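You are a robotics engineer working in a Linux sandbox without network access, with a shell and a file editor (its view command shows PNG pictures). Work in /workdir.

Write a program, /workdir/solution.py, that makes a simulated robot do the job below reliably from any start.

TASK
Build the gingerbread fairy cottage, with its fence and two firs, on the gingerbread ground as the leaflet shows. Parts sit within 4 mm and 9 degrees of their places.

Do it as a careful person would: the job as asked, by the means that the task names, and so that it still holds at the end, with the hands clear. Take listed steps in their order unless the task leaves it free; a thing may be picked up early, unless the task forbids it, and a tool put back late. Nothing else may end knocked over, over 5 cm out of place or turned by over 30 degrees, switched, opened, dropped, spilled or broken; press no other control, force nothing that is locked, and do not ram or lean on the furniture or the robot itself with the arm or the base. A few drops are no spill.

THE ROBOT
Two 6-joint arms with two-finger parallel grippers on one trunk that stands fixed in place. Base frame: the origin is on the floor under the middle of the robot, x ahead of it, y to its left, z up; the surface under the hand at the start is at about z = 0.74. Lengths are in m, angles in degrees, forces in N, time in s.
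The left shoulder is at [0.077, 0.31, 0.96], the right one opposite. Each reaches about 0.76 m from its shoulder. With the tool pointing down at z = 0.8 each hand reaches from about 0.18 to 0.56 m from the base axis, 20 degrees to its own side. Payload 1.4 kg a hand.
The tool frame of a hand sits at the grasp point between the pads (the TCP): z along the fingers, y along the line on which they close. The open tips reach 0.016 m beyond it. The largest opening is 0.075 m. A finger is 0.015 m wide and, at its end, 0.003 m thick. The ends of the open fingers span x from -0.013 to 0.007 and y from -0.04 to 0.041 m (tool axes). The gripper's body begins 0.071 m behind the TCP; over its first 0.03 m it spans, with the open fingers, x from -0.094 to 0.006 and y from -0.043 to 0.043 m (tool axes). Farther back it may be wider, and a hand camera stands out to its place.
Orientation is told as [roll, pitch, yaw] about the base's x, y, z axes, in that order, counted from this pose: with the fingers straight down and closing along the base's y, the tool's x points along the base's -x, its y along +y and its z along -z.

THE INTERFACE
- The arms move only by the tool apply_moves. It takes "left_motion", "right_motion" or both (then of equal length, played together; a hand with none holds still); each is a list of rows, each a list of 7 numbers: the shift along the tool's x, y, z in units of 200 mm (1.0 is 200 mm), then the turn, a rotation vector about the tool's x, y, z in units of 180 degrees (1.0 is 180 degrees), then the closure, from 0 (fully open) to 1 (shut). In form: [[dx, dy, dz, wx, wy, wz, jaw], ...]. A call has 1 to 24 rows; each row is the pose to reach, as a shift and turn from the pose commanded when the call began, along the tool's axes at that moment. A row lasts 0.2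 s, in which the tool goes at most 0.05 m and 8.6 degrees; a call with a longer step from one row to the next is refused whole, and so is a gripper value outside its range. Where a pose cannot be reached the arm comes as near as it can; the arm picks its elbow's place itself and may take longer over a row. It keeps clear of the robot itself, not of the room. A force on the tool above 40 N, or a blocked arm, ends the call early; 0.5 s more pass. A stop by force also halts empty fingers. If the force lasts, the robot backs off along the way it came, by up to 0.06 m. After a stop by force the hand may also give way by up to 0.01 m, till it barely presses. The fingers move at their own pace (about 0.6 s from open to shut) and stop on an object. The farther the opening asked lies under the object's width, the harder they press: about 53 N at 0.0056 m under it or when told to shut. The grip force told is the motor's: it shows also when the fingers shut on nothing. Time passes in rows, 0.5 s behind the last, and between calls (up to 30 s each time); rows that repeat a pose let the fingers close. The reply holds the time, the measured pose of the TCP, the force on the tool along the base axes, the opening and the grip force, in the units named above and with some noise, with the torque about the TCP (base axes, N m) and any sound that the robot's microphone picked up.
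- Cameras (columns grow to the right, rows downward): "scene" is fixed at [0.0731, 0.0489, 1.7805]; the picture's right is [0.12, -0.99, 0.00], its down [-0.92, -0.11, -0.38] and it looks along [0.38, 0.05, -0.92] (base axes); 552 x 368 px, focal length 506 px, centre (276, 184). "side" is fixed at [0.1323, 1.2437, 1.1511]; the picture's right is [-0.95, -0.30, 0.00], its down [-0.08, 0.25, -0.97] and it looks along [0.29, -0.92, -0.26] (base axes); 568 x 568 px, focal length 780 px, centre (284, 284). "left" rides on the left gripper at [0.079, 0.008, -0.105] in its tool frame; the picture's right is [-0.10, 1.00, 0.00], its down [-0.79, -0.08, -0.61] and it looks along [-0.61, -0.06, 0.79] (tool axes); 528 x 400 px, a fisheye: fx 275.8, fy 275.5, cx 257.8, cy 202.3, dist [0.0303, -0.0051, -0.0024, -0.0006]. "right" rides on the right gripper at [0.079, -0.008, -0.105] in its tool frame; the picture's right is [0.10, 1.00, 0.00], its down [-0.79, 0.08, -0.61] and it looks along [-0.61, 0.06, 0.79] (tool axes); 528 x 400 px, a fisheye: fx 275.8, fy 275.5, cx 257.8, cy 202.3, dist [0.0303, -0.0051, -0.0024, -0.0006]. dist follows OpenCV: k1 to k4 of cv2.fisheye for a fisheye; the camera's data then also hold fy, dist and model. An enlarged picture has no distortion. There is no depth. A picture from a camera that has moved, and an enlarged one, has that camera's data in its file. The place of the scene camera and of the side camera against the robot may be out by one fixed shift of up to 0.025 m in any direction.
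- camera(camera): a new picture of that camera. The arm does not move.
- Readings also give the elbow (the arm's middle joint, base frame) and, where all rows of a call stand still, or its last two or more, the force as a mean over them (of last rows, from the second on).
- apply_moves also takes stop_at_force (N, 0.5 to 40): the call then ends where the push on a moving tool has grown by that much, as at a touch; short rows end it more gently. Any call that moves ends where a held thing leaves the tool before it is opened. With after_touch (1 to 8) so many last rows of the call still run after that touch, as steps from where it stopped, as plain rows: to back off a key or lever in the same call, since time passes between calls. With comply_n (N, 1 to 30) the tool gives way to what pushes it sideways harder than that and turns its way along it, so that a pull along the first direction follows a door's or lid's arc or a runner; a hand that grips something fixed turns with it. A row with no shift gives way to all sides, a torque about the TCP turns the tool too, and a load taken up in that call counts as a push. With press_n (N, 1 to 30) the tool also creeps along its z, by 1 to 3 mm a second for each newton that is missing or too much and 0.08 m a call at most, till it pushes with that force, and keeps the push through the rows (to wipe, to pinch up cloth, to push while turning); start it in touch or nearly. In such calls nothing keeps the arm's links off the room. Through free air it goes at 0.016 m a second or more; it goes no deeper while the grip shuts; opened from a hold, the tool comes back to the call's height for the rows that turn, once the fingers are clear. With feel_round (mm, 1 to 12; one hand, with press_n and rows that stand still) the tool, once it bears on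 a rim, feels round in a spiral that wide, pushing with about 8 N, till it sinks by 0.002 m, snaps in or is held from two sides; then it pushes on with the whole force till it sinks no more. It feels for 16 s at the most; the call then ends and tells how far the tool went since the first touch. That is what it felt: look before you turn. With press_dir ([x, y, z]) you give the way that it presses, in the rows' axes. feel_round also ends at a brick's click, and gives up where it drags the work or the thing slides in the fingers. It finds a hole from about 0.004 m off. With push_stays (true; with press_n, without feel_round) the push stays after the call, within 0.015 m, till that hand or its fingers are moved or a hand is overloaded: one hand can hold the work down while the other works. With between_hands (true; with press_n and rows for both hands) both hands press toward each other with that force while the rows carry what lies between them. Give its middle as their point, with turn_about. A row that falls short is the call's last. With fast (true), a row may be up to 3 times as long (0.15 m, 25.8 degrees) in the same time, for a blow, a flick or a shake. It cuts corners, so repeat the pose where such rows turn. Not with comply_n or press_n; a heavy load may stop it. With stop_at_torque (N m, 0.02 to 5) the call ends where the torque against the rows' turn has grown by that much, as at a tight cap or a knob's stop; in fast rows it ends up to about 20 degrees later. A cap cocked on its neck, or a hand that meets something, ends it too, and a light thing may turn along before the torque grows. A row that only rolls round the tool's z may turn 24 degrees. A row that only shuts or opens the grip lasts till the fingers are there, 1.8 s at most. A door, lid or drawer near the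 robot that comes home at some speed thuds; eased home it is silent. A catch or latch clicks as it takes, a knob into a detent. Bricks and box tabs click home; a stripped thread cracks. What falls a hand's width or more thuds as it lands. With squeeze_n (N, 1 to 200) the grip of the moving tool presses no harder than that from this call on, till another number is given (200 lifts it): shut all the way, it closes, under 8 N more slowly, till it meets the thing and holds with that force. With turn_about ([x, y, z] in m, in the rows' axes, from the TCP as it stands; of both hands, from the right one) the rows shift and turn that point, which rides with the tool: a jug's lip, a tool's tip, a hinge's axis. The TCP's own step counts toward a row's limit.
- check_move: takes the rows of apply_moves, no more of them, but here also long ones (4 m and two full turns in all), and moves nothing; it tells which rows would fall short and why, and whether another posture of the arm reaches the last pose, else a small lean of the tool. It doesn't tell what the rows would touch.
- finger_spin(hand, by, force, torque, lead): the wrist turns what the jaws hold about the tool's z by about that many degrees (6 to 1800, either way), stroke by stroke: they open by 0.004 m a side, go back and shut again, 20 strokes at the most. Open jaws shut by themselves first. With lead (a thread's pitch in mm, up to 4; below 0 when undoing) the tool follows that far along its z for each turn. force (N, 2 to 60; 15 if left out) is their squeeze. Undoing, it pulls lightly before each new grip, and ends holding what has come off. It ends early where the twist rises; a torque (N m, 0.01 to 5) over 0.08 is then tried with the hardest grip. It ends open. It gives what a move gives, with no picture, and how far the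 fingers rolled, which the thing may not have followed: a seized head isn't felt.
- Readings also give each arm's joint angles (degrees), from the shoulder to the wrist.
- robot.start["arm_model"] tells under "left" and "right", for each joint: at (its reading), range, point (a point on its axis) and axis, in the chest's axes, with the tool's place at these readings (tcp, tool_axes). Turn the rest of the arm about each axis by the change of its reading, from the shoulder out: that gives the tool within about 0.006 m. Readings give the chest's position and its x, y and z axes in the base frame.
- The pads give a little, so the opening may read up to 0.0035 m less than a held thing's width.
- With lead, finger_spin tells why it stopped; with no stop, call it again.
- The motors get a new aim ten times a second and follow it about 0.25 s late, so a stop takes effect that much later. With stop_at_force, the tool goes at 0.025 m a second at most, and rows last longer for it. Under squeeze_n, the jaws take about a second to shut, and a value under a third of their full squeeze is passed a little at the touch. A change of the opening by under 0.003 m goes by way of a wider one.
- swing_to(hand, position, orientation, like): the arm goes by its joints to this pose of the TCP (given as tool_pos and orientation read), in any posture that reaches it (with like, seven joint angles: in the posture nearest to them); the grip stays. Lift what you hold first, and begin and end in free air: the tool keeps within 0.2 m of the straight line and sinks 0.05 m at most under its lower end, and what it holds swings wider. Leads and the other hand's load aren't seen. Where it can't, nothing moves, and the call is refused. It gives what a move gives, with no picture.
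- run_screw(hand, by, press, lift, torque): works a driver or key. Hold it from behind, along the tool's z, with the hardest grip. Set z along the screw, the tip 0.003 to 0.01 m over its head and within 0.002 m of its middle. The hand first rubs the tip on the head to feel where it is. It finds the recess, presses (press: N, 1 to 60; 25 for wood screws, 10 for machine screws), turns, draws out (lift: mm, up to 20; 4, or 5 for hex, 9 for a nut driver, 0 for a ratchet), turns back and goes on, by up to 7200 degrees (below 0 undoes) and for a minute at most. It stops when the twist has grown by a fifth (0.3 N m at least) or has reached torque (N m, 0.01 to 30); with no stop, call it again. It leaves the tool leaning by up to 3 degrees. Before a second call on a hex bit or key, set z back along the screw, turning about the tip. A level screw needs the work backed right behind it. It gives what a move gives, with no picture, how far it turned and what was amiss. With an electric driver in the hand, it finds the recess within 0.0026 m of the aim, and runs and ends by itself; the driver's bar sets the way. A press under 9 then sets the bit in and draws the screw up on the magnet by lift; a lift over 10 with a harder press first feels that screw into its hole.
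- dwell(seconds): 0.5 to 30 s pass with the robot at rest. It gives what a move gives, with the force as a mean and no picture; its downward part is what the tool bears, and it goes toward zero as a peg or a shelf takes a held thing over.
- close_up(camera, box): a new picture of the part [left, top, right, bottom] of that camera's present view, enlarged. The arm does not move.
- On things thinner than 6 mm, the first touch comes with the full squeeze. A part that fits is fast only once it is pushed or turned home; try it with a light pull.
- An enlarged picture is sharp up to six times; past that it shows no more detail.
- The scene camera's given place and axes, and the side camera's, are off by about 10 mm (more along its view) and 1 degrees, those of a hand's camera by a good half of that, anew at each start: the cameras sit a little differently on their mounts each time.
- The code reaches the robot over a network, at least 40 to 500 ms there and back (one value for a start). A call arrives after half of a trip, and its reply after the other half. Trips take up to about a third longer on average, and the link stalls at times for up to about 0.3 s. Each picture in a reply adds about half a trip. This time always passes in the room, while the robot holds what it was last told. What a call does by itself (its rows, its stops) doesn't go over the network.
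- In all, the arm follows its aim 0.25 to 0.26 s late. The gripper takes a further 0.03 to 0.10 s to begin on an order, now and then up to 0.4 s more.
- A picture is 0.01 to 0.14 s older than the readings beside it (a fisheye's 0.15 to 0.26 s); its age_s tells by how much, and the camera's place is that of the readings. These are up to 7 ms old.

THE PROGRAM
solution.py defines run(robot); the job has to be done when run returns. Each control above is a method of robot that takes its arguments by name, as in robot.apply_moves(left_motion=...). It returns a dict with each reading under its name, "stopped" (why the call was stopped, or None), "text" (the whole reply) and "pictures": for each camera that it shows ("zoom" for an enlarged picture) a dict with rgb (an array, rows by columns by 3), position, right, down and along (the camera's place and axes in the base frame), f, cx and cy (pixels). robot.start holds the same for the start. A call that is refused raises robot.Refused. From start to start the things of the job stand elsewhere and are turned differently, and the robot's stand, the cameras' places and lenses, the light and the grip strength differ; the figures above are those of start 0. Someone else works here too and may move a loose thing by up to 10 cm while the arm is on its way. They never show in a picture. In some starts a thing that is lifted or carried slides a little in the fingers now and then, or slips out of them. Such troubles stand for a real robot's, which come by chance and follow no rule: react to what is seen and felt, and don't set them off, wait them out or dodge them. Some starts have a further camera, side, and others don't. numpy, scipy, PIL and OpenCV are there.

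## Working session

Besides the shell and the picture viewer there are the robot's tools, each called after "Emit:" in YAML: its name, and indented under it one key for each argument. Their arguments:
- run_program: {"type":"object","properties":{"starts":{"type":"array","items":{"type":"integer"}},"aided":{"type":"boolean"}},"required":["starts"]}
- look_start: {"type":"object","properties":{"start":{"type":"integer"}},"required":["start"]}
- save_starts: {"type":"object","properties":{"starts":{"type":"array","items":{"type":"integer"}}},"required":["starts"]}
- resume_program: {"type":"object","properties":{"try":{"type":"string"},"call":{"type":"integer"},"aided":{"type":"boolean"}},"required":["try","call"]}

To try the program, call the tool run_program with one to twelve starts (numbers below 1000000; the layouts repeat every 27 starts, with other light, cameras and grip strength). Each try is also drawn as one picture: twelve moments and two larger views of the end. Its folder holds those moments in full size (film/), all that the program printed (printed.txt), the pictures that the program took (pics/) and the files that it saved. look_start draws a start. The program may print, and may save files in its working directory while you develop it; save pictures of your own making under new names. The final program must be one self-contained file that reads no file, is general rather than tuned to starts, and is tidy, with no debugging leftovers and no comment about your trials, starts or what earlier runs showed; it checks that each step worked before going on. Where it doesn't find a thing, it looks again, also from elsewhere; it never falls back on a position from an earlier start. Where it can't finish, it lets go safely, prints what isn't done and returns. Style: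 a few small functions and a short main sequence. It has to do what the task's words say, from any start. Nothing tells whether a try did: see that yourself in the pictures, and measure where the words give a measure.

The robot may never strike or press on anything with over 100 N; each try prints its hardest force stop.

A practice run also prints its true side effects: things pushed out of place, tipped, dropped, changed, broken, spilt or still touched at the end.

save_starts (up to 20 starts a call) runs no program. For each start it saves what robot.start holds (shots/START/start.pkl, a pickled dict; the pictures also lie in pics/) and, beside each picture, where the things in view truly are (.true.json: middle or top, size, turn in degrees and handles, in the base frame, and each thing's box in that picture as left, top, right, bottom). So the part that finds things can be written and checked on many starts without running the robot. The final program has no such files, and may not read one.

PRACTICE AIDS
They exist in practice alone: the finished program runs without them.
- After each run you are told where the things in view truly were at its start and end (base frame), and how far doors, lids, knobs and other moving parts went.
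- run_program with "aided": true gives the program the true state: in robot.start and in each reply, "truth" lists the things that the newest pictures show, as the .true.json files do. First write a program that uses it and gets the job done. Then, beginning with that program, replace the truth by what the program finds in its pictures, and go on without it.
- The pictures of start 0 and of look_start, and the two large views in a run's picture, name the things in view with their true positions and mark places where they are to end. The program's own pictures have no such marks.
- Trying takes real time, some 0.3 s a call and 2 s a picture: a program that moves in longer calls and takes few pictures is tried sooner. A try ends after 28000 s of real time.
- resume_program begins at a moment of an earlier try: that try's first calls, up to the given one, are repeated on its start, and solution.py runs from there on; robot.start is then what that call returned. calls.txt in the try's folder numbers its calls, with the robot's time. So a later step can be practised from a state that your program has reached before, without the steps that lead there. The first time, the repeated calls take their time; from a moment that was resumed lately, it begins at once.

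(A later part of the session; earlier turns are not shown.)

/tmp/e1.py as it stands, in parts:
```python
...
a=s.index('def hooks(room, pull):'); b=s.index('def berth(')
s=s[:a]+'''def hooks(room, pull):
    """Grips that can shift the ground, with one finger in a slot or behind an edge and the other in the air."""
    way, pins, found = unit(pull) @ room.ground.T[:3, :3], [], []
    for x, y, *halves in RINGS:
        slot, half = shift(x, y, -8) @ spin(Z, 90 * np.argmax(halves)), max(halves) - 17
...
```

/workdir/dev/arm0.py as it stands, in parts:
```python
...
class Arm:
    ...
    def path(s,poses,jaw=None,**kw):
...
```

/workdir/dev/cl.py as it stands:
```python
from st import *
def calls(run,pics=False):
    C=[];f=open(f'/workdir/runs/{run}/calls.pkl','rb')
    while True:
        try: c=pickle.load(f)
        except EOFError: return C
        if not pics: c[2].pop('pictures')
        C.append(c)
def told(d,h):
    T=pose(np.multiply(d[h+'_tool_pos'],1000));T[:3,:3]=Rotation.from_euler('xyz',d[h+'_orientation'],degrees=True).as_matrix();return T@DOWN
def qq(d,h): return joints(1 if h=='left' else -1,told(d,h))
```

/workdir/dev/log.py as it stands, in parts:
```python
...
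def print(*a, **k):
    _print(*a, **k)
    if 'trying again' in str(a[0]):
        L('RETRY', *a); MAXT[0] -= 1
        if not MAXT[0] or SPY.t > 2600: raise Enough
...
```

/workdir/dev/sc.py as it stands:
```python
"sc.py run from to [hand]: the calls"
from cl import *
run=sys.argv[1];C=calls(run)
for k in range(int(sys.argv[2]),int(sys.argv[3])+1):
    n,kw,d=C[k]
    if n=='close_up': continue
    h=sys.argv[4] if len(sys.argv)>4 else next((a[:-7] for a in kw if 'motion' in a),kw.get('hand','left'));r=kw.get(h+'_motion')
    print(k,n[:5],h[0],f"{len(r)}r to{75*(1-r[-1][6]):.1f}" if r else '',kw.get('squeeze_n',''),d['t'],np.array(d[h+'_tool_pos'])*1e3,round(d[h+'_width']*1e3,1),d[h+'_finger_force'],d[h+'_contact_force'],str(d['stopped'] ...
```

Emit:
run_program:
  starts: [216,217,218,219,220,221,222,223,224,225]

```text
start 216: the program ran to its end; ended at 1504 s after 740 calls; force stops 0; side effects: none; picture: runs/058_start216/film.png
truly, at the start (base frame, m): gingerbread ground middle [0.47, 0.077, 0.751], turned -9.0 degrees; doorway gable middle [0.563, 0.382, 0.811], turned -111.0 degrees; window gable middle [0.61, 0.365, 0.811], turned -111.0 degrees; cottage door middle [0.451, -0.148, 0.775], turned -95.0 degrees; cottage fence middle [0.442, -0.245, 0.771], turned -95.0 degrees; cottage wall middle [0.465, 0.419, 0.776], turned -111.0 degrees; forked fir half middle [0.5, -0.163, 0.788], turned -95.0 degrees; pointed fir half middle [0.55, -0.168, 0.792], turned -95.0 degrees; cottage wall middle [0.512, 0.402, 0.776], turned -111.0 degrees; forked fir half middle [0.49, -0.267, 0.788], turned -95.0 degrees; pointed fir half middle [0.54, -0.271, 0.792], turned -95.0 degrees; cottage roof middle [0.326, 0.446, 0.76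], turned 2.0 degrees; cottage roof middle [0.331, 0.296, 0.76], turned 2.0 degrees; wafer ridge roll middle [0.301, -0.168, 0.752], turned 88.0 degrees; marble roof board middle [0.329, 0.371, 0.744], turned -88.0 degrees; moss brownie middle [0.388, -0.43, 0.758], turned -90.0 degrees
truly, at the end (base frame, m): gingerbread ground middle [0.356, 0.041, 0.751], turned -12.0 degrees; doorway gable middle [0.299, 0.036, 0.815], turned 168.0 degrees; window gable middle [0.314, 0.115, 0.815], turned 169.0 degrees; cottage door middle [0.274, 0.015, 0.779], turned -102.0 degrees; cottage fence middle [0.339, -0.037, 0.775], turned -12.0 degrees; cottage wall middle [0.347, 0.067, 0.792], turned 79.0 degrees; forked fir half middle [0.443, -0.023, 0.792], turned -11.0 degrees; pointed fir half middle [0.443, -0.023, 0.808], turned -101.0 degrees; cottage wall middle [0.267, 0.084, 0.792], turned 78.0 degrees; forked fir half middle [0.46, 0.073, 0.792], turned -12.0 degrees; pointed fir half middle [0.459, 0.073, 0.808], turned -102.0 degrees; cottage roof middle [0.348, 0.067, 0.855], turned -11.0 degrees; cottage roof middle [0.265, 0.085, 0.855], turned -11.0 degrees; wafer ridge roll middle [0.307, 0.076, 0.887], turned 169.0 degrees; moss brownie middle [0.388, -0.43, 0.758], turned -90.0 degrees; marble roof board middle [0.329, 0.371, 0.744], turned -88.0 degrees
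the ground does not come along; trying again
the right arm was stopped: right hand out of reach, approached as far as the arm can; trying again
end t=1504 calls=740 cpu=187 built=13

start 217: the program ran to its end; ended at 1537 s after 781 calls; force stops 0; side effects: none; picture: runs/058_start217/film.png
truly, at the start (base frame, m): gingerbread ground middle [0.528, 0.126, 0.751], turned -88.0 degrees; doorway gable middle [0.576, 0.446, 0.811], turned -83.0 degrees; window gable middle [0.625, 0.452, 0.811], turned -83.0 degrees; cottage door middle [0.454, -0.169, 0.775], turned -69.0 degrees; cottage fence middle [0.488, -0.26, 0.771], turned -69.0 degrees; cottage wall middle [0.472, 0.433, 0.776], turned -83.0 degrees; forked fir half middle [0.504, -0.161, 0.788], turned -69.0 degrees; pointed fir half middle [0.551, -0.143, 0.792], turned -69.0 degrees; cottage wall middle [0.521, 0.439, 0.776], turned -83.0 degrees; forked fir half middle [0.54, -0.258, 0.788], turned -69.0 degrees; pointed fir half middle [0.587, -0.241, 0.792], turned -69.0 degrees; cottage roof middle [0.322, 0.551, 0.76], turned 102.0 degrees; cottage roof middle [0.331, 0.152, 0.752], turned -6.0 degrees; wafer ridge roll middle [0.366, -0.278, 0.754], turned -25.0 degrees; marble roof board middle [0.348, 0.456, 0.744], turned -86.0 degrees; moss brownie middle [0.388, -0.43, 0.758], turned -90.0 degrees
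truly, at the end (base frame, m): gingerbread ground middle [0.459, 0.091, 0.751], turned -88.0 degrees; doorway gable middle [0.441, 0.145, 0.815], turned -88.0 degrees; window gable middle [0.522, 0.148, 0.815], turned -88.0 degrees; cottage door middle [0.416, 0.164, 0.779], turned 2.0 degrees; cottage fence middle [0.378, 0.088, 0.775], turned 92.0 degrees; cottage wall middle [0.484, 0.104, 0.792], turned -178.0 degrees; forked fir half middle [0.515, -0.001, 0.792], turned -87.0 degrees; pointed fir half middle [0.515, -0.001, 0.808], turned 3.0 degrees; cottage wall middle [0.48, 0.188, 0.792], turned -178.0 degrees; forked fir half middle [0.419, -0.008, 0.792], turned -87.0 degrees; pointed fir half middle [0.419, -0.008, 0.808], turned 3.0 degrees; cottage roof middle [0.484, 0.104, 0.855], turned -88.0 degrees; cottage roof middle [0.479, 0.188, 0.855], turned -88.0 degrees; wafer ridge roll middle [0.481, 0.146, 0.887], turned -88.0 degrees; marble roof board middle [0.348, 0.456, 0.744], turned -86.0 degrees; moss brownie middle [0.388, -0.43, 0.758], turned -90.0 degrees
truly, parts that move: green brownie box right front ear turns from 90 (shut) to 0 (open) degrees: -0 at the start, -0 to -0 on the way, -0 at the end
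the door does not go in; trying again
end t=1537 calls=780 cpu=146 built=13

start 218: the program ran to its end; ended at 1952 s after 1014 calls; force stops 0; side effects: none; picture: runs/058_start218/film.png
truly, at the start (base frame, m): gingerbread ground middle [0.537, 0.172, 0.751], turned -176.0 degrees; doorway gable middle [0.605, 0.404, 0.811], turned -95.0 degrees; window gable middle [0.655, 0.4, 0.811], turned -95.0 degrees; cottage door middle [0.486, -0.133, 0.775], turned -82.0 degrees; cottage fence middle [0.5, -0.229, 0.771], turned -82.0 degrees; cottage wall middle [0.501, 0.412, 0.776], turned -95.0 degrees; forked fir half middle [0.537, -0.135, 0.788], turned -82.0 degrees; pointed fir half middle [0.586, -0.128, 0.792], turned -82.0 degrees; cottage wall middle [0.551, 0.408, 0.776], turned -95.0 degrees; forked fir half middle [0.552, -0.238, 0.788], turned -82.0 degrees; pointed fir half middle [0.602, -0.231, 0.792], turned -82.0 degrees; cottage roof middle [0.437, 0.607, 0.76], turned -98.0 degrees; cottage roof middle [0.376, 0.447, 0.76], turned -15.0 degrees; wafer ridge roll middle [0.604, -0.014, 0.746], turned -81.0 degrees; marble roof board middle [0.388, 0.47, 0.744], turned -90.0 degrees; moss brownie middle [0.438, -0.38, 0.758], turned -90.0 degrees
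truly, at the end (base frame, m): gingerbread ground middle [0.461, 0.106, 0.751], turned -174.0 degrees; doorway gable middle [0.515, 0.127, 0.815], turned -174.0 degrees; window gable middle [0.524, 0.046, 0.815], turned -174.0 degrees; cottage door middle [0.531, 0.154, 0.779], turned 96.0 degrees; cottage fence middle [0.451, 0.185, 0.775], turned 6.0 degrees; cottage wall middle [0.479, 0.082, 0.792], turned 97.0 degrees; forked fir half middle [0.359, 0.141, 0.792], turned 6.0 degrees; pointed fir half middle [0.359, 0.14, 0.808], turned -83.0 degrees; cottage wall middle [0.562, 0.091, 0.792], turned 96.0 degrees; forked fir half middle [0.371, 0.044, 0.792], turned 6.0 degrees; pointed fir half middle [0.371, 0.044, 0.808], turned -84.0 degrees; cottage roof middle [0.478, 0.081, 0.855], turned -173.0 degrees; cottage roof middle [0.561, 0.094, 0.855], turned 7.0 degrees; wafer ridge roll middle [0.52, 0.086, 0.887], turned 7.0 degrees; marble roof board middle [0.388, 0.47, 0.744], turned -90.0 degrees; moss brownie middle [0.438, -0.38, 0.758], turned -90.0 degrees
truly, parts that move: green brownie box right front ear turns from 90 (shut) to 0 (open) degrees: -0 at the start, -0 to -0 on the way, -0 at the end
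the doorway gable slipped out of the left hand; trying again
the fingers missed the doorway gable; trying again
the door has moved; trying again
end t=1952 calls=1014 cpu=242 built=13

start 219: the program ran to its end; ended at 1904 s after 889 calls; force stops 0; side effects: none; picture: runs/058_start219/film.png
truly, at the start (base frame, m): gingerbread ground middle [0.47, 0.125, 0.751], turned 11.0 degrees; doorway gable middle [0.568, 0.396, 0.811], turned -90.0 degrees; window gable middle [0.618, 0.396, 0.811], turned -90.0 degrees; cottage door middle [0.451, -0.117, 0.775], turned -94.0 degrees; cottage fence middle [0.445, -0.214, 0.771], turned -94.0 degrees; cottage wall middle [0.463, 0.396, 0.776], turned -90.0 degrees; forked fir half middle [0.501, -0.13, 0.788], turned -94.0 degrees; pointed fir half middle [0.55, -0.134, 0.792], turned -94.0 degrees; cottage wall middle [0.513, 0.396, 0.776], turned -90.0 degrees; forked fir half middle [0.493, -0.234, 0.788], turned -94.0 degrees; pointed fir half middle [0.543, -0.238, 0.792], turned -94.0 degrees; cottage roof middle [0.342, 0.62, 0.76], turned -82.0 degrees; cottage roof middle [0.35, 0.408, 0.76], turned -1.0 degrees; wafer ridge roll middle [0.635, -0.107, 0.746], turned 12.0 degrees; moss brownie middle [0.388, -0.38, 0.758], turned -90.0 degrees; green brownie box right front ear middle [0.345, -0.591, 0.741], turned to -0.0 degrees (shut 90.0, open 0.0)
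truly, at the end (base frame, m): gingerbread ground middle [0.338, 0.05, 0.751], turned 15.0 degrees; doorway gable middle [0.289, 0.022, 0.815], turned -165.0 degrees; window gable middle [0.267, 0.102, 0.815], turned -165.0 degrees; cottage door middle [0.275, -0.008, 0.779], turned -75.0 degrees; cottage fence middle [0.359, -0.026, 0.775], turned -165.0 degrees; cottage wall middle [0.318, 0.072, 0.792], turned 105.0 degrees; forked fir half middle [0.443, 0.031, 0.792], turned 14.0 degrees; pointed fir half middle [0.571, 0.11, 0.743], turned 167.0 degrees; cottage wall middle [0.237, 0.051, 0.792], turned 105.0 degrees; forked fir half middle [0.418, 0.125, 0.792], turned 15.0 degrees; pointed fir half middle [0.418, 0.125, 0.808], turned 104.0 degrees; cottage roof middle [0.319, 0.071, 0.855], turned -165.0 degrees; cottage roof middle [0.238, 0.049, 0.855], turned -165.0 degrees; wafer ridge roll middle [0.278, 0.063, 0.887], turned 15.0 degrees; marble roof board middle [0.352, 0.483, 0.744], turned -91.0 degrees; moss brownie middle [0.388, -0.38, 0.758], turned -90.0 degrees
truly, parts that move: green brownie box right front ear turns from 90 (shut) to 0 (open) degrees: -0 at the start, -0 to -0 on the way, -0 at the end; green brownie box inner wall turns from 90 (shut) to 0 (open) degrees: -0 at the start, -0 to -0 on the way, -0 at the end
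the window gable slipped out of the left hand; trying again
the right arm is at the end of its reach; trying again
the right arm is at the end of its reach; trying again
Stopped because the pointed fir half could not be put in. Not built in: pointed fir half
end t=1904 calls=889 cpu=422 built=12

start 220: the program ran to its end; ended at 1236 s after 662 calls; force stops 0; side effects: hut ridge broken; picture: runs/058_start220/film.png
truly, at the start (base frame, m): gingerbread ground middle [0.522, 0.049, 0.751], turned -90.0 degrees; doorway gable middle [0.659, 0.393, 0.811], turned -84.0 degrees; window gable middle [0.709, 0.398, 0.811], turned -84.0 degrees; cottage door middle [0.503, -0.226, 0.775], turned -79.0 degrees; cottage fence middle [0.521, -0.321, 0.771], turned -79.0 degrees; cottage wall middle [0.555, 0.383, 0.776], turned -84.0 degrees; forked fir half middle [0.554, -0.226, 0.788], turned -79.0 degrees; pointed fir half middle [0.603, -0.217, 0.792], turned -79.0 degrees; cottage wall middle [0.605, 0.388, 0.776], turned -84.0 degrees; forked fir half middle [0.573, -0.329, 0.788], turned -79.0 degrees; pointed fir half middle [0.623, -0.319, 0.792], turned -79.0 degrees; cottage roof middle [0.382, 0.487, 0.76], turned 64.0 degrees; cottage roof middle [0.388, 0.295, 0.76], turned 0.0 degrees; wafer ridge roll middle [0.354, -0.015, 0.746], turned 0.0 degrees; marble roof board middle [0.388, 0.37, 0.744], turned -90.0 degrees; moss brownie middle [0.438, -0.48, 0.758], turned -90.0 degrees
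truly, at the end (base frame, m): gingerbread ground middle [0.482, 0.049, 0.751], turned -90.0 degrees; doorway gable middle [0.467, 0.105, 0.815], turned -91.0 degrees; window gable middle [0.547, 0.104, 0.815], turned -91.0 degrees; cottage door middle [0.441, 0.125, 0.779], turned 1.0 degrees; cottage fence middle [0.401, 0.05, 0.775], turned 90.0 degrees; cottage wall middle [0.506, 0.062, 0.792], turned 179.0 degrees; forked fir half middle [0.533, -0.045, 0.792], turned -90.0 degrees; pointed fir half middle [0.533, -0.044, 0.808], turned 0.0 degrees; cottage wall middle [0.508, 0.145, 0.792], turned 179.0 degrees; forked fir half middle [0.436, -0.047, 0.792], turned -90.0 degrees; pointed fir half middle [0.436, -0.047, 0.808], turned 0.0 degrees; cottage roof middle [0.509, 0.062, 0.855], turned 89.0 degrees; cottage roof middle [0.507, 0.146, 0.855], turned 89.0 degrees; wafer ridge roll middle [0.507, 0.103, 0.886], turned 89.0 degrees; moss brownie middle [0.438, -0.48, 0.758], turned -90.0 degrees; marble roof board middle [0.388, 0.37, 0.744], turned -90.0 degrees
something is in the way of the fingers at the ground; trying again
the door has moved; trying again
end t=1236 calls=662 cpu=149 built=13

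start 221: the program ran to its end; ended at 1223 s after 647 calls; force stops 0; side effects: none; picture: runs/058_start221/film.png
truly, at the start (base frame, m): gingerbread ground middle [0.526, 0.104, 0.751], turned -87.0 degrees; doorway gable middle [0.549, 0.445, 0.811], turned -92.0 degrees; window gable middle [0.599, 0.443, 0.811], turned -92.0 degrees; cottage door middle [0.496, -0.146, 0.775], turned -100.0 degrees; cottage fence middle [0.48, -0.241, 0.771], turned -100.0 degrees; cottage wall middle [0.444, 0.45, 0.776], turned -92.0 degrees; forked fir half middle [0.544, -0.164, 0.788], turned -100.0 degrees; pointed fir half middle [0.593, -0.172, 0.792], turned -100.0 degrees; cottage wall middle [0.494, 0.448, 0.776], turned -92.0 degrees; forked fir half middle [0.526, -0.266, 0.788], turned -100.0 degrees; pointed fir half middle [0.576, -0.275, 0.792], turned -100.0 degrees; cottage roof middle [0.344, 0.51, 0.76], turned 1.0 degrees; cottage roof middle [0.326, 0.374, 0.76], turned -175.0 degrees; wafer ridge roll middle [0.302, -0.12, 0.754], turned 103.0 degrees; marble roof board middle [0.345, 0.435, 0.744], turned -89.0 degrees; moss brownie middle [0.388, -0.43, 0.758], turned -90.0 degrees
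truly, at the end (base frame, m): gingerbread ground middle [0.455, 0.086, 0.751], turned -88.0 degrees; doorway gable middle [0.438, 0.141, 0.815], turned -88.0 degrees; window gable middle [0.52, 0.144, 0.815], turned -88.0 degrees; cottage door middle [0.412, 0.161, 0.779], turned -177.0 degrees; cottage fence middle [0.375, 0.084, 0.775], turned -88.0 degrees; cottage wall middle [0.48, 0.1, 0.792], turned -179.0 degrees; forked fir half middle [0.414, -0.012, 0.792], turned -88.0 degrees; pointed fir half middle [0.413, -0.012, 0.808], turned 2.0 degrees; cottage wall middle [0.477, 0.183, 0.792], turned -178.0 degrees; forked fir half middle [0.51, -0.006, 0.792], turned -88.0 degrees; pointed fir half middle [0.511, -0.006, 0.808], turned 2.0 degrees; cottage roof middle [0.475, 0.184, 0.855], turned -88.0 degrees; cottage roof middle [0.481, 0.1, 0.855], turned 92.0 degrees; wafer ridge roll middle [0.479, 0.142, 0.887], turned -88.0 degrees; moss brownie middle [0.388, -0.43, 0.758], turned -90.0 degrees; marble roof board middle [0.345, 0.435, 0.744], turned -89.0 degrees
end t=1223 calls=647 cpu=124 built=13

start 222: the program ran to its end; ended at 1089 s after 600 calls; force stops 0; side effects: hut ridge broken; picture: runs/058_start222/film.png
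truly, at the start (base frame, m): gingerbread ground middle [0.402, 0.057, 0.751], turned -165.0 degrees; doorway gable middle [0.501, 0.368, 0.811], turned -77.0 degrees; window gable middle [0.55, 0.38, 0.811], turned -77.0 degrees; cottage door middle [0.429, -0.195, 0.775], turned -74.0 degrees; cottage fence middle [0.456, -0.288, 0.771], turned -74.0 degrees; cottage wall middle [0.4, 0.344, 0.776], turned -77.0 degrees; forked fir half middle [0.479, -0.19, 0.788], turned -74.0 degrees; pointed fir half middle [0.527, -0.176, 0.792], turned -74.0 degrees; cottage wall middle [0.448, 0.356, 0.776], turned -77.0 degrees; forked fir half middle [0.509, -0.29, 0.788], turned -74.0 degrees; pointed fir half middle [0.557, -0.276, 0.792], turned -74.0 degrees; cottage roof middle [0.266, 0.437, 0.76], turned 2.0 degrees; cottage roof middle [0.27, 0.287, 0.76], turned 2.0 degrees; wafer ridge roll middle [0.364, -0.176, 0.747], turned -172.0 degrees; moss brownie middle [0.338, -0.48, 0.758], turned -90.0 degrees; marble roof board middle [0.268, 0.362, 0.744], turned -88.0 degrees
truly, at the end (base frame, m): gingerbread ground middle [0.402, 0.057, 0.751], turned -165.0 degrees; doorway gable middle [0.451, 0.086, 0.815], turned -165.0 degrees; window gable middle [0.472, 0.008, 0.815], turned -165.0 degrees; cottage door middle [0.465, 0.115, 0.779], turned -74.0 degrees; cottage fence middle [0.381, 0.135, 0.775], turned 15.0 degrees; cottage wall middle [0.501, 0.058, 0.792], turned -75.0 degrees; forked fir half middle [0.295, 0.075, 0.792], turned 15.0 degrees; pointed fir half middle [0.295, 0.076, 0.808], turned -75.0 degrees; cottage wall middle [0.421, 0.036, 0.792], turned -75.0 degrees; forked fir half middle [0.324, -0.017, 0.792], turned 15.0 degrees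; pointed fir half middle [0.324, -0.017, 0.808], turned -75.0 degrees; cottage roof middle [0.503, 0.058, 0.855], turned 15.0 degrees; cottage roof middle [0.421, 0.038, 0.855], turned 15.0 degrees; wafer ridge roll middle [0.462, 0.049, 0.886], turned -165.0 degrees; moss brownie middle [0.338, -0.48, 0.758], turned -90.0 degrees; marble roof board middle [0.268, 0.362, 0.744], turned -88.0 degrees
end t=1089 calls=600 cpu=124 built=13

start 223: the program ran to its end; ended at 1173 s after 658 calls; force stops 0; side effects: none; picture: runs/058_start223/film.png
truly, at the start (base frame, m): gingerbread ground middle [0.495, 0.099, 0.751], turned -95.0 degrees; doorway gable middle [0.568, 0.428, 0.811], turned -88.0 degrees; window gable middle [0.617, 0.429, 0.811], turned -88.0 degrees; cottage door middle [0.458, -0.128, 0.775], turned -90.0 degrees; cottage fence middle [0.458, -0.225, 0.771], turned -90.0 degrees; cottage wall middle [0.463, 0.424, 0.776], turned -88.0 degrees; forked fir half middle [0.508, -0.138, 0.788], turned -90.0 degrees; pointed fir half middle [0.558, -0.138, 0.792], turned -90.0 degrees; cottage wall middle [0.513, 0.426, 0.776], turned -88.0 degrees; forked fir half middle [0.508, -0.242, 0.788], turned -90.0 degrees; pointed fir half middle [0.558, -0.242, 0.792], turned -90.0 degrees; cottage roof middle [0.328, 0.52, 0.76], turned 133.0 degrees; cottage roof middle [0.344, 0.354, 0.76], turned 4.0 degrees; wafer ridge roll middle [0.648, -0.346, 0.746], turned 123.0 degrees; moss brownie middle [0.388, -0.43, 0.758], turned -90.0 degrees; marble brownie board middle [0.448, -0.43, 0.744], turned -90.0 degrees
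truly, at the end (base frame, m): gingerbread ground middle [0.495, 0.099, 0.751], turned -95.0 degrees; doorway gable middle [0.485, 0.155, 0.815], turned -95.0 degrees; window gable middle [0.565, 0.147, 0.815], turned -95.0 degrees; cottage door middle [0.462, 0.177, 0.779], turned -5.0 degrees; cottage fence middle [0.415, 0.107, 0.775], turned -95.0 degrees; cottage wall middle [0.521, 0.11, 0.792], turned 175.0 degrees; forked fir half middle [0.539, 0.001, 0.792], turned -95.0 degrees; pointed fir half middle [0.539, 0.002, 0.808], turned -5.0 degrees; cottage wall middle [0.529, 0.193, 0.792], turned 175.0 degrees; forked fir half middle [0.442, 0.007, 0.792], turned -95.0 degrees; pointed fir half middle [0.442, 0.007, 0.808], turned -5.0 degrees; cottage roof middle [0.52, 0.109, 0.855], turned 85.0 degrees; cottage roof middle [0.529, 0.193, 0.855], turned -95.0 degrees; wafer ridge roll middle [0.526, 0.151, 0.887], turned -95.0 degrees; marble roof board middle [0.338, 0.428, 0.744], turned -86.0 degrees; moss brownie middle [0.388, -0.43, 0.758], turned -90.0 degrees
the fingers missed the window gable; trying again
end t=1173 calls=658 cpu=109 built=13

start 224: the program ran to its end; ended at 1056 s after 601 calls; force stops 0; side effects: none; picture: runs/058_start224/film.png
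truly, at the start (base frame, m): gingerbread ground middle [0.476, 0.065, 0.751], turned -93.0 degrees; doorway gable middle [0.515, 0.381, 0.811], turned -100.0 degrees; window gable middle [0.564, 0.373, 0.811], turned -100.0 degrees; cottage door middle [0.476, -0.213, 0.775], turned -100.0 degrees; cottage fence middle [0.46, -0.308, 0.771], turned -100.0 degrees; cottage wall middle [0.412, 0.399, 0.776], turned -100.0 degrees; forked fir half middle [0.524, -0.231, 0.788], turned -100.0 degrees; pointed fir half middle [0.573, -0.239, 0.792], turned -100.0 degrees; cottage wall middle [0.461, 0.391, 0.776], turned -100.0 degrees; forked fir half middle [0.506, -0.333, 0.788], turned -100.0 degrees; pointed fir half middle [0.555, -0.342, 0.792], turned -100.0 degrees; cottage roof middle [0.284, 0.369, 0.76], turned -155.0 degrees; cottage roof middle [0.255, 0.217, 0.76], turned -176.0 degrees; wafer ridge roll middle [0.289, -0.143, 0.761], turned -78.0 degrees; moss brownie middle [0.338, -0.48, 0.758], turned -90.0 degrees; green brownie box inner wall middle [0.398, -0.616, 0.741], turned to -0.0 degrees (shut 90.0, open 0.0)
truly, at the end (base frame, m): gingerbread ground middle [0.435, 0.051, 0.751], turned -92.0 degrees; doorway gable middle [0.422, 0.107, 0.815], turned -93.0 degrees; window gable middle [0.502, 0.102, 0.815], turned -93.0 degrees; cottage door middle [0.397, 0.129, 0.779], turned 176.0 degrees; cottage fence middle [0.356, 0.054, 0.775], turned -93.0 degrees; cottage wall middle [0.46, 0.063, 0.792], turned 177.0 degrees; forked fir half middle [0.386, -0.044, 0.792], turned -92.0 degrees; pointed fir half middle [0.386, -0.043, 0.808], turned -2.0 degrees; cottage wall middle [0.464, 0.146, 0.792], turned 177.0 degrees; forked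 fir half middle [0.483, -0.045, 0.792], turned -92.0 degrees; pointed fir half middle [0.483, -0.044, 0.808], turned -2.0 degrees; cottage roof middle [0.463, 0.147, 0.855], turned 87.0 degrees; cottage roof middle [0.462, 0.062, 0.855], turned 87.0 degrees; wafer ridge roll middle [0.464, 0.105, 0.887], turned -93.0 degrees; moss brownie middle [0.338, -0.48, 0.758], turned -90.0 degrees; marble roof board middle [0.284, 0.331, 0.744], turned -91.0 degrees
truly, parts that move: green brownie box inner wall turns from 90 (shut) to 0 (open) degrees: -0 at the start, -0 to -0 on the way, -0 at the end
the left arm was stopped: left hand out of reach, approached as far as the arm can; trying again
end t=1056 calls=601 cpu=114 built=13

start 225: the program ran to its end; ended at 1240 s after 598 calls; force stops 0; side effects: none; picture: runs/058_start225/film.png
truly, at the start (base frame, m): gingerbread ground middle [0.359, -0.022, 0.751], turned 11.0 degrees; doorway gable middle [0.487, 0.331, 0.811], turned -87.0 degrees; window gable middle [0.536, 0.333, 0.811], turned -87.0 degrees; cottage door middle [0.34, -0.245, 0.775], turned -98.0 degrees; cottage fence middle [0.327, -0.342, 0.771], turned -98.0 degrees; cottage wall middle [0.382, 0.326, 0.776], turned -87.0 degrees; forked fir half middle [0.389, -0.262, 0.788], turned -98.0 degrees; pointed fir half middle [0.438, -0.269, 0.792], turned -98.0 degrees; cottage wall middle [0.432, 0.328, 0.776], turned -87.0 degrees; forked fir half middle [0.375, -0.365, 0.788], turned -98.0 degrees; pointed fir half middle [0.424, -0.372, 0.792], turned -98.0 degrees; cottage roof middle [0.227, 0.378, 0.76], turned -111.0 degrees; cottage roof middle [0.232, 0.226, 0.76], turned 39.0 degrees; wafer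 ridge roll middle [0.529, -0.337, 0.746], turned -19.0 degrees; marble roof board middle [0.241, 0.284, 0.744], turned -89.0 degrees; marble wafer board middle [0.248, -0.28, 0.748], turned -90.0 degrees
truly, at the end (base frame, m): gingerbread ground middle [0.339, -0.04, 0.751], turned 12.0 degrees; doorway gable middle [0.288, -0.067, 0.815], turned -168.0 degrees; window gable middle [0.272, 0.011, 0.815], turned -168.0 degrees; cottage door middle [0.273, -0.095, 0.779], turned 102.0 degrees; cottage fence middle [0.356, -0.119, 0.775], turned 11.0 degrees; cottage wall middle [0.32, -0.02, 0.792], turned 102.0 degrees; forked fir half middle [0.445, -0.064, 0.792], turned 12.0 degrees; pointed fir half middle [0.445, -0.064, 0.808], turned -78.0 degrees; cottage wall middle [0.239, -0.036, 0.792], turned 102.0 degrees; forked fir half middle [0.422, 0.03, 0.792], turned 12.0 degrees; pointed fir half middle [0.422, 0.031, 0.808], turned -78.0 degrees; cottage roof middle [0.321, -0.018, 0.855], turned 12.0 degrees; cottage roof middle [0.238, -0.036, 0.855], turned 12.0 degrees; wafer ridge roll middle [0.28, -0.028, 0.887], turned 12.0 degrees; moss brownie middle [0.288, -0.53, 0.758], turned -90.0 degrees; marble brownie board middle [0.348, -0.53, 0.744], turned -90.0 degrees
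end t=1240 calls=598 cpu=132 built=13
```

```bash
cd /workdir; for r in runs/058_start*; do echo "== $r"; a=$(grep "plan ridge" $r/log.txt | head -1 | awk '{print $1}'); b=$(grep -E "STATE built ridge" $r/log.txt | head -1 | awk '{print $1}'); ./lk ${r#runs/} ${a:-0} ${b:-0} "plan|lay_on|clasp|let_go" 100 | sed 's/ridge roll//' | head -8;  ./lk ${r#runs/} 0 $a "clasp 12"; done; cd dev; for s in 220 222; do python3 - <<EOF
from cl import *
C=calls('058_start$s')
for k,(n,kw,d) in enumerate(C):
    t=d.get('text','') if isinstance(d,dict) else ''
    for l in t.split('\n'):
        if any(w in l for w in ('heard','sound','crack','thud','snap','crunch')): print($s,k,l[:150])
EOF
done
```

```text
== runs/058_start216
 522 1090 plan  right w13 tips [0 -4 -20.] z [0 -1 0.] cost 4.7;
 529 1108 clasp 12 -> 11.0 2.2
 536 1122 lay_on True [-0.6 6.3 -0.4 0 0.3 0.2] F [0.3, 1.0, 1.4]
 542 1129 let_go right 50
== runs/058_start217
 589 1183 plan  right w13 tips [0 0.7 -17.2] z [0 -0.71 0.71] cost 5.4;
 600 1211 clasp 12 -> 9.8 2.0
 607 1225 lay_on True [1 6.3 0 0.2 -0.2 -0.1] F [0.2, -0.4, 0.2]
 613 1232 let_go right 50
== runs/058_start218
 801 1566 plan  
 808 1583 clasp 12 -> 10.6 4.3
 815 1599 let_go right 50
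 819 1605 plan  left w13 tips [0 -1 -22.9] z [0 -0.87 -0.5] cost 4.8;
 827 1626 clasp 12 -> 10.1 6.3
 835 1642 lay_on True [-0.4 3.4 0.6 -0.2 0.3 -0.1] F [0.8, 0.3, 0.4]
 841 1648 let_go left 50
== runs/058_start219
 577 1087 plan  right w13 tips [0.6 -1.4 -20.] z [0.42 -0.91 -0.] cost 7.9;
 585 1106 clasp 12 -> 11.2 2.3
 593 1121 lay_on True [0.1 4.3 -0.2 0.2 0.1 -0.] F [0.6, 1.2, -0.5]
 599 1127 let_go right 50
== runs/058_start220
 469 895 plan  left w13 tips [0 -2.6 -18.2] z [0 -0.97 0.26] cost 3.5;
 483 925 clasp 12 -> 7.8 3.1
 490 939 lay_on True [-0.2 6.2 -0.6 0.2 -0.1 -0.2] F [1.5, 0.4, 0.0]
 496 944 let_go left 50
== runs/058_start221
 452 856 plan  left w13 tips [0 -1 -42.9] z [0 -0.87 -0.5] cost 4.7;
 459 874 clasp 12 -> 11.4 1.5
 467 891 lay_on True [-0.9 6.5 -0.2 0 -0.2 -0.] F [-0.5, -0.8, -0.1]
 473 896 let_go left 50
== runs/058_start222
 408 753 plan  left w13 tips [0 -1 2.9] z [0 -0.87 0.5] cost 3.1;
 420 778 clasp 12 -> 8.5 2.0
 427 790 lay_on True [0 5.2 -0.6 0.1 0.2 -0.1] F [-1.3, 1.7, -0.5]
 433 795 let_go left 50
== runs/058_start223
 452 808 plan  
 461 830 clasp 12 -> 10.6 4.4
 468 848 let_go right 50
 472 852 plan  left w13 tips [0 -2.6 -1.8] z [0 -0.97 -0.26] cost 3.5;
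 479 870 clasp 12 -> 10.5 4.2
 486 883 lay_on True [-0.1 3.2 -0.5 -0.2 0.1 -0.2] F [-1.9, 0.6, -0.3]
 492 889 let_go left 50
== runs/058_start224
 425 758 plan  left w13 tips [0 -1 -42.9] z [0 -0.87 -0.5] cost 4.7;
 432 774 clasp 12 -> 11.7 1.7
 439 786 lay_on True [-1.3 7 0.3 -0.3 -0.1 0.1] F [-0.7, 0.2, 1.1]
 445 792 let_go left 50
== runs/058_start225
 410 868 plan  right w13 tips [0 -2.6 -1.8] z [0 -0.97 -0.26] cost 2.5;
 420 895 clasp 12 -> 9.3 8.0
 427 909 lay_on True [-0.4 5.6 0.7 -0.3 0.2 0.1] F [-0.7, -0.4, 0.3]
 437 921 let_go right 50
```

```bash
cd /workdir; a=$(grep "STATE built ridge" runs/058_start219/log.txt | head -1 | awk '{print $1}'); ./lk 058_start219 $a 3000 "pull|towed|plan|RETRY|STATE built|clasp|TROUBLE|let_go" 170 | head -50
```

```text
 601 1127 STATE built ridge roll
 603 1132 plan forked fir half right w38 tips [0 65.2 4.2] z [0 -0.71 0.71] cost 2.2;
 611 1150 clasp 38 -> 38.0 5.1
 628 1178 let_go right 45
 630 1178 STATE built forked fir half
 632 1183 plan forked fir half right w38 tips [0 63.5 4.8] z [0 -0.89 0.45] cost 1.4;
 640 1201 clasp 38 -> 37.9 4.8
 657 1232 let_go right 45
 659 1232 STATE built forked fir half
 665 1244 plan pointed fir half 
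 665 1244 plan pointed fir half right w38 tips [0 50.1 3.4] z [0 -0.95 0.31] cost 4.3;
 665 1244 plan pointed fir half left w38 tips [0 49.3 1.8] z [0 -0.99 0.16] cost 0.9;
 667 1250 plan pointed fir half right w38 tips [0 50.1 3.4] z [0 -0.95 0.31] cost 4.3;
 675 1269 clasp 38 -> 37.8 5.6
 681 1281 start_in TROUBLE the right arm is at the end of its reach
 682 1282 carry_in TROUBLE the right arm is at the end of its reach
 682 1282 RETRY the right arm is at the end of its reach; trying again
 684 1285 plan pointed fir half right w39 tips [-0.7 46.8 4.5] z [0 -0.97 0.23] cost 52.0; left w7 tips [7.6 5.5 0.] z [-0.87 -0.5 0.] cost 45.4; right w38 tips [0 50.1 3
 684 1285 plan pointed fir half 
 690 1306 let_go right 45
 704 1330 plan pointed fir half left w38 tips [0 58.5 -1.] z [0 0.28 -0.96] cost 52.6; right w7 tips [-8.6 5.5 0.] z [0.87 -0.5 0.] cost 44.2; left w38 tips [0 49.3 -1.8]
 704 1330 plan pointed fir half left w38 tips [0 59.1 0.5] z [0 0.53 -0.85] cost 50.3; right w7 tips [-8.6 5.5 0.] z [0.87 -0.5 0.] cost 41.7; left w38 tips [0 49 0.] z [
 704 1330 plan pointed fir half left w38 tips [0 49.3 1.8] z [0 -0.99 0.16] cost 1.6;
 711 1353 clasp 38 -> 37.2 7.5
 722 1375 clasp 7 -> 6.0 17.0
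 726 1381 let_go left 44
 738 1409 clasp 38 -> 39.1 7.7
 742 1415 let_go right 13
 763 1456 let_go left 45
 769 1463 plan pointed fir half left w38 tips [0 49.3 -1.8] z [0 -0.99 -0.16] cost 1.2;
 776 1480 clasp 38 -> 38.1 5.1
 796 1513 let_go left 44
 798 1513 STATE built pointed fir half
 805 1527 plan pointed fir half right w38 tips [0 50.1 -3.4] z [0 -0.95 -0.31] cost 3.6;
 813 1547 clasp 38 -> 38.1 5.7
 819 1556 start_in TROUBLE the right arm is at the end of its reach
 820 1558 carry_in TROUBLE the right arm is at the end of its reach
 820 1558 RETRY the right arm is at the end of its reach; trying again
 822 1560 plan pointed fir half right w39 tips [1.1 48.6 -4.9] z [0.05 -0.96 -0.27] cost 51.0; left w7 tips [7.6 5.5 0.] z [-0.87 -0.5 0.] cost 44.9; right w38 tips [0 50
 828 1577 let_go right 45
 842 1598 plan pointed fir half 
 842 1598 pull [0 0 0.] [336.7 50.6] 15
 846 1623 plan pointed fir half 
 846 1623 pull [0 0 0.] [338.2 52.] 15
 850 1649 plan pointed fir half 
 850 1649 pull [0 0 0.] [338.5 51.5] 15
 854 1675 plan pointed fir half 
 854 1675 pull [0 0 0.] [339.4 49.5] 16
 859 1704 plan pointed fir half 
 859 1704 pull [0 0 0.] [340.2 53.] 15
```

```bash
cd /workdir/dev; for a in "220 474 485" "222 411 422" "217 592 601" "225 413 421" "221 457 460" "224 430 433" "216 527 530"; do set -- $a; echo == $1; python3 sc.py 058_start$1 $2 $3 | cut -c1-190; done; python3 - <<'EOF'
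from cl import *
import glob,os
for r in sorted(glob.glob('/workdir/runs/05[3468]_*')):
    C=calls(os.path.basename(r));o=[]
    for k,(n,kw,d) in enumerate(C):
        if k and kw.get('squeeze_n')==2:
            h=next(a[:-7] for a in kw if 'motion' in a)
            nx=next((c[2] for c in C[k+1:] if c[0]=='apply_moves'))
            pv=next((c[2] for c in C[k-1::-1] if c[0]=='apply_moves'))
            o.append(f"{pv[h+'_width']*1e3:.1f}>{d[h+'_width']*1e3:.1f}/{d[h+'_finger_force']}{'S' if d['stopped'] else ''}({nx[h+'_width']*1e3:.1f}/{nx[h+'_finger_force']})")
    print(r[-12:],*o)
EOF
```

```text
== 220
474 apply l 3r to25.0  905.9 [354.4   8.5 772.1] 24.4 0.0 [0.0, 0.2, 0.0]  
475 apply l 12r to25.0  908.9 [354.8   4.  757.3] 24.4 0.1 [-1.4, 2.2, 1.7]  
476 apply l 10r to9.5 2 911.2 [355.3   3.4 757.6] 9.7 0.1 [-0.1, 0.5, 0.1] stopped in row 6 (left hand): the held thing left the tool;  
477 dwell l   913.8 [355.3   3.5 757.5] 9.7 0.0 [1.0, 0.8, 0.2]  
478 swing l   914.6 [355.3   3.5 757.5] 9.7 0.1 [0.3, -0.9, -0.2]  
479 apply l 10r to9.5 2 917.2 [355.2   3.5 757.5] 9.7 0.0 [-0.1, -1.0, -0.6]  
480 apply l 1r to18.5  918.2 [355.6   3.5 757.5] 18.8 0.0 [0.4, -0.1, 0.8]  
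481 apply l 10r to9.4 2 921.6 [355.5   3.5 757.5] 9.6 0.0 [-0.6, -0.2, -0.2]  
482 apply l 1r to18.5  922.4 [355.5   3.5 757.5] 18.8 0.1 [-0.2, 0.0, -0.5]  
483 apply l 10r to9.2 2 925.4 [355.5   3.5 757.5] 7.8 3.1 [0.0, 0.4, 0.0]  
484 apply l 5r to9.2  927.1 [353.8   6.2 789.2] 7.8 2.2 [0.3, 0.3, -0.7]  
485 apply l 13r to9.2  930.5 [485.2 104.6 924.2] 7.8 2.3 [-8.1, 4.0, -2.0]  
== 222
412 apply l 2r to25.0  761.3 [ 366.1 -163.7  792.3] 24.8 0.0 [-0.9, 0.9, 0.4]  
413 apply l 3r to25.0  762.5 [ 367.4 -172.9  774.9] 24.8 0.1 [-2.9, 4.0, 0.8]  
414 apply l 12r to25.0  765.5 [ 368.4 -179.6  761.8] 24.8 0.1 [-0.9, 2.2, 0.2]  
415 apply l 10r to9.5 2 768.0 [ 369.5 -180.7  761.3] 10.0 0.1 [-0.6, 0.7, 0.4] stopped in row 6 (left hand): the held thing left the tool;  
416 dwell l   770.6 [ 369.5 -180.6  761.3] 10.0 0.0 [-0.5, 0.1, -0.3]  
417 swing l   771.4 [ 369.8 -180.5  761.3] 10.0 0.0 [0.7, -0.4, -0.6]  
418 apply l 10r to9.5 2 774.0 [ 369.8 -180.5  761.3] 10.0 0.1 [0.3, -0.4, 0.4]  
419 apply l 1r to18.5  775.0 [ 369.9 -180.4  761.3] 18.2 0.0 [-0.9, 0.8, 1.1]  
420 apply l 10r to9.4 2 778.0 [ 369.8 -180.4  761.1] 8.5 2.0 [0.3, -0.3, 0.2]  
421 apply l 5r to9.4  779.5 [ 368.4 -178.4  790.1] 8.5 2.6 [0.1, 0.0, -0.7]  
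422 apply l 9r to9.4  782.0 [461.6  44.8 926. ] 8.5 2.3 [-4.6, 2.1, -0.6]  
== 217
593 apply r 2r to25.0  1194.6 [ 347.4 -327.5  790.1] 24.5 0.1 [-0.2, -0.2, 1.0]  
594 apply r 4r to25.0  1196.1 [ 354.8 -315.6  777.2] 24.5 0.0 [-0.6, -0.4, 1.5]  
595 apply r 12r to25.0  1199.2 [ 356.1 -305.6  765. ] 24.5 0.0 [-2.2, -0.7, 0.3]  
596 apply r 12r to25.0  1202.3 [ 356.9 -305.3  766.7] 24.5 0.0 [-0.3, -0.3, 1.6]  
597 apply r 10r to9.5 2 1204.7 [ 356.7 -305.4  766. ] 12.8 0.0 [0.6, -0.6, -0.8] stopped in row 5 (right hand): the held thing left the tool; 
598 dwell l   1207.5 [ 263.3  468.5 1106. ] 23.1 0.0 [0.0, 0.5, -0.1]  
599 swing r   1208.4 [ 356.6 -305.1  765.9] 9.8 1.8 [0.4, -1.0, -0.3]  
600 apply r 10r to9.5 2 1211.1 [ 356.6 -305.1  765.9] 9.8 2.0 [0.6, -0.2, 0.1]  
601 apply r 5r to9.5  1212.8 [ 354.5 -304.3  798.6] 9.8 2.2 [0.5, -0.5, -0.9]  
== 225
414 apply r 2r to25.0  881.4 [ 529.4 -345.7  792. ] 25.0 0.1 [-1.4, 0.1, 0.8]  
415 apply r 3r to25.0  882.8 [ 531.2 -340.2  774.3] 25.0 0.1 [-1.3, -0.3, 0.5]  
416 apply r 12r to25.0  886.0 [ 530.9 -337.3  758. ] 25.0 0.1 [0.6, -0.2, 0.5]  
417 apply r 10r to9.5 2 888.4 [ 532.6 -337.5  757.4] 9.3 7.2 [-1.0, 0.2, -0.3] stopped in row 5 (right hand): the held thing left the tool; 
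418 dwell l   891.2 [ 261.8  467.5 1104.9] 24.4 0.0 [-0.3, 0.4, -0.5]  
419 swing r   892.2 [ 532.6 -337.7  757.3] 9.3 6.7 [0.1, 0.2, 0.1]  
420 apply r 10r to9.5 2 895.0 [ 532.6 -337.7  757.3] 9.3 8.0 [-0.1, 0.6, -0.1]  
421 apply r 5r to9.5  896.8 [ 530.2 -337.9  787.8] 9.3 7.5 [0.8, -0.5, -0.1]  
== 221
457 apply l 3r to25.0  867.6 [ 271.8 -134.4  784.2] 24.3 0.1 [1.8, -1.2, 1.1]  
458 apply l 12r to25.0  870.6 [ 262.7 -136.5  772. ] 24.3 0.0 [0.9, -0.4, 0.4]  
459 apply l 10r to9.5 2 874.1 [ 262.2 -136.2  770.4] 11.4 1.5 [-0.7, 0.6, 0.9]  
460 apply l 5r to9.5  875.8 [ 261.5 -133.5  798.8] 11.4 1.3 [-0.5, 1.8, -2.0]  
== 224
430 apply l 3r to25.0  767.6 [ 319.4 -144.8  785.1] 24.1 0.1 [-1.3, -0.1, 1.1]  
431 apply l 12r to25.0  770.6 [ 322.2 -142.6  769.2] 24.1 0.1 [-0.1, 0.0, -0.4]  
432 apply l 10r to9.5 2 774.0 [ 322.2 -142.9  766.9] 11.7 1.7 [0.4, -1.5, 0.4]  
433 apply l 5r to9.5  775.9 [ 322.7 -140.5  796.9] 11.7 1.4 [4.7, -8.4, -1.1]  
== 216
527 apply r 3r to25.0  1101.1 [ 282.4 -144.3  777.2] 25.7 0.0 [-0.2, -0.9, 0.6]  
528 apply r 12r to25.0  1104.2 [ 282.  -146.9  762. ] 25.7 0.0 [0.1, -0.8, 0.5]  
529 apply r 10r to9.5 2 1108.0 [ 282.4 -146.9  761.7] 11.0 2.2 [0.9, 0.7, 0.2]  
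530 apply r 5r to9.5  1109.7 [ 280.  -149.3  794. ] 11.0 2.4 [1.0, 0.6, -1.9]  
053_start142 24.7>10.7/3.8(10.7/3.4) 25.4>10.4/5.3(10.4/5.7)
053_start146 25.7>9.0/6.9(9.0/6.7)
053_start148 25.2>11.0/3.0(11.0/3.1) 23.9>12.9/0.5S(9.8/1.5) 12.9>9.8/1.5(9.7/0.5) 25.0>10.3/2.2(9.5/0.1) 24.6>9.8/0.9(9.8/1.0)
053_start155 25.0>10.7/3.8(10.7/4.1) 25.0>9.8/7.0(9.8/6.7)
053_start157 24.2>9.4/6.9S(9.4/6.8) 9.4>9.4/6.8(9.4/6.4)
053_start164 25.1>9.5/6.4S(9.5/6.2) 9.5>9.5/6.2(9.5/6.3) 25.2>10.3/5.5(10.3/5.1)
053_start181 25.3>9.2/6.6S(9.2/7.5) 9.2>9.2/7.5(9.2/7.0)
053_start188 25.2>12.6/1.5(12.3/0.0) 24.9>11.7/1.3(10.1/0.0) 25.1>8.2/0.0(18.2/0.0) 18.2>8.8/0.1(19.1/0.1) 19.1>9.5/0.1(18.9/0.0) 24.6>9.1/0.1(18.2/0.1) 18.2>8.7/2.8(8.7/2.4) 25.1>7.6/0.0(19.0/0.0) 19.0>10.0/0.1(18.9/0.0) 18.9>7.8/0.2(18.5/0.1) 24.3>9.2/3.1(9.2/2.6)
054_start162 24.3>11.4/1.4(11.4/1.7)
054_start163 24.8>10.7/3.4(10.7/3.6)
054_start167 24.0>9.6/6.0S(9.6/6.7) 9.6>9.6/6.7(9.6/6.1) 25.6>11.2/2.3(11.2/1.7)
054_start170 24.1>10.7/3.5(10.7/3.0)
054_start175 25.6>10.3/4.4(10.3/4.4)
054_start178 24.6>10.4/4.2(10.4/5.1)
054_start180 25.5>10.6/4.2(10.6/4.4)
054_start215 25.2>11.8/2.6(11.8/2.7)
056_start192 25.2>10.8/3.2(10.8/2.9)
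056_start193 24.3>11.0/3.2(11.0/2.8)
056_start198 24.3>10.2/5.7(10.2/5.4)
056_start199 24.8>10.5/4.2(10.5/4.7) 25.6>9.9/6.0(9.9/5.8) 24.7>9.8/0.1(18.7/0.1) 18.7>9.7/0.0(19.0/0.1) 19.0>9.5/0.0(18.4/0.1) 24.7>10.1/0.6(18.7/0.6) 18.7>9.8/0.0(18.7/0.2) 18.7>7.8/2.2(7.8/1.6)
056_start201 24.1>11.7/1.5(11.7/1.4)
056_start204
056_start206 25.5>11.0/3.5(11.0/3.3)
056_start213 24.1>11.7/2.1(11.6/1.4) 25.4>11.1/3.0(11.1/2.9)
058_start216 25.7>11.0/2.2(11.0/2.4)
058_start217 24.5>12.8/0.0S(9.8/2.0) 12.8>9.8/2.0(9.8/2.2)
058_start218 24.9>10.6/4.3(10.6/4.2) 25.0>10.1/6.3(10.1/6.1)
058_start219 25.4>11.2/2.3(11.2/2.5)
058_start220 24.4>9.7/0.1S(9.7/0.0) 9.7>9.7/0.0(18.8/0.0) 18.8>9.6/0.0(18.8/0.1) 18.8>7.8/3.1(7.8/2.2)
058_start221 24.3>11.4/1.5(11.4/1.3)
058_start222 24.8>10.0/0.1S(10.0/0.1) 10.0>10.0/0.1(18.2/0.0) 18.2>8.5/2.0(8.5/2.6)
058_start223 25.7>10.6/4.4(10.6/4.2) 24.3>10.5/4.2(10.5/4.0)
058_start224 24.1>11.7/1.7(11.7/1.4)
058_start225 25.0>9.3/7.2S(9.3/8.0) 9.3>9.3/8.0(9.3/7.5)
```

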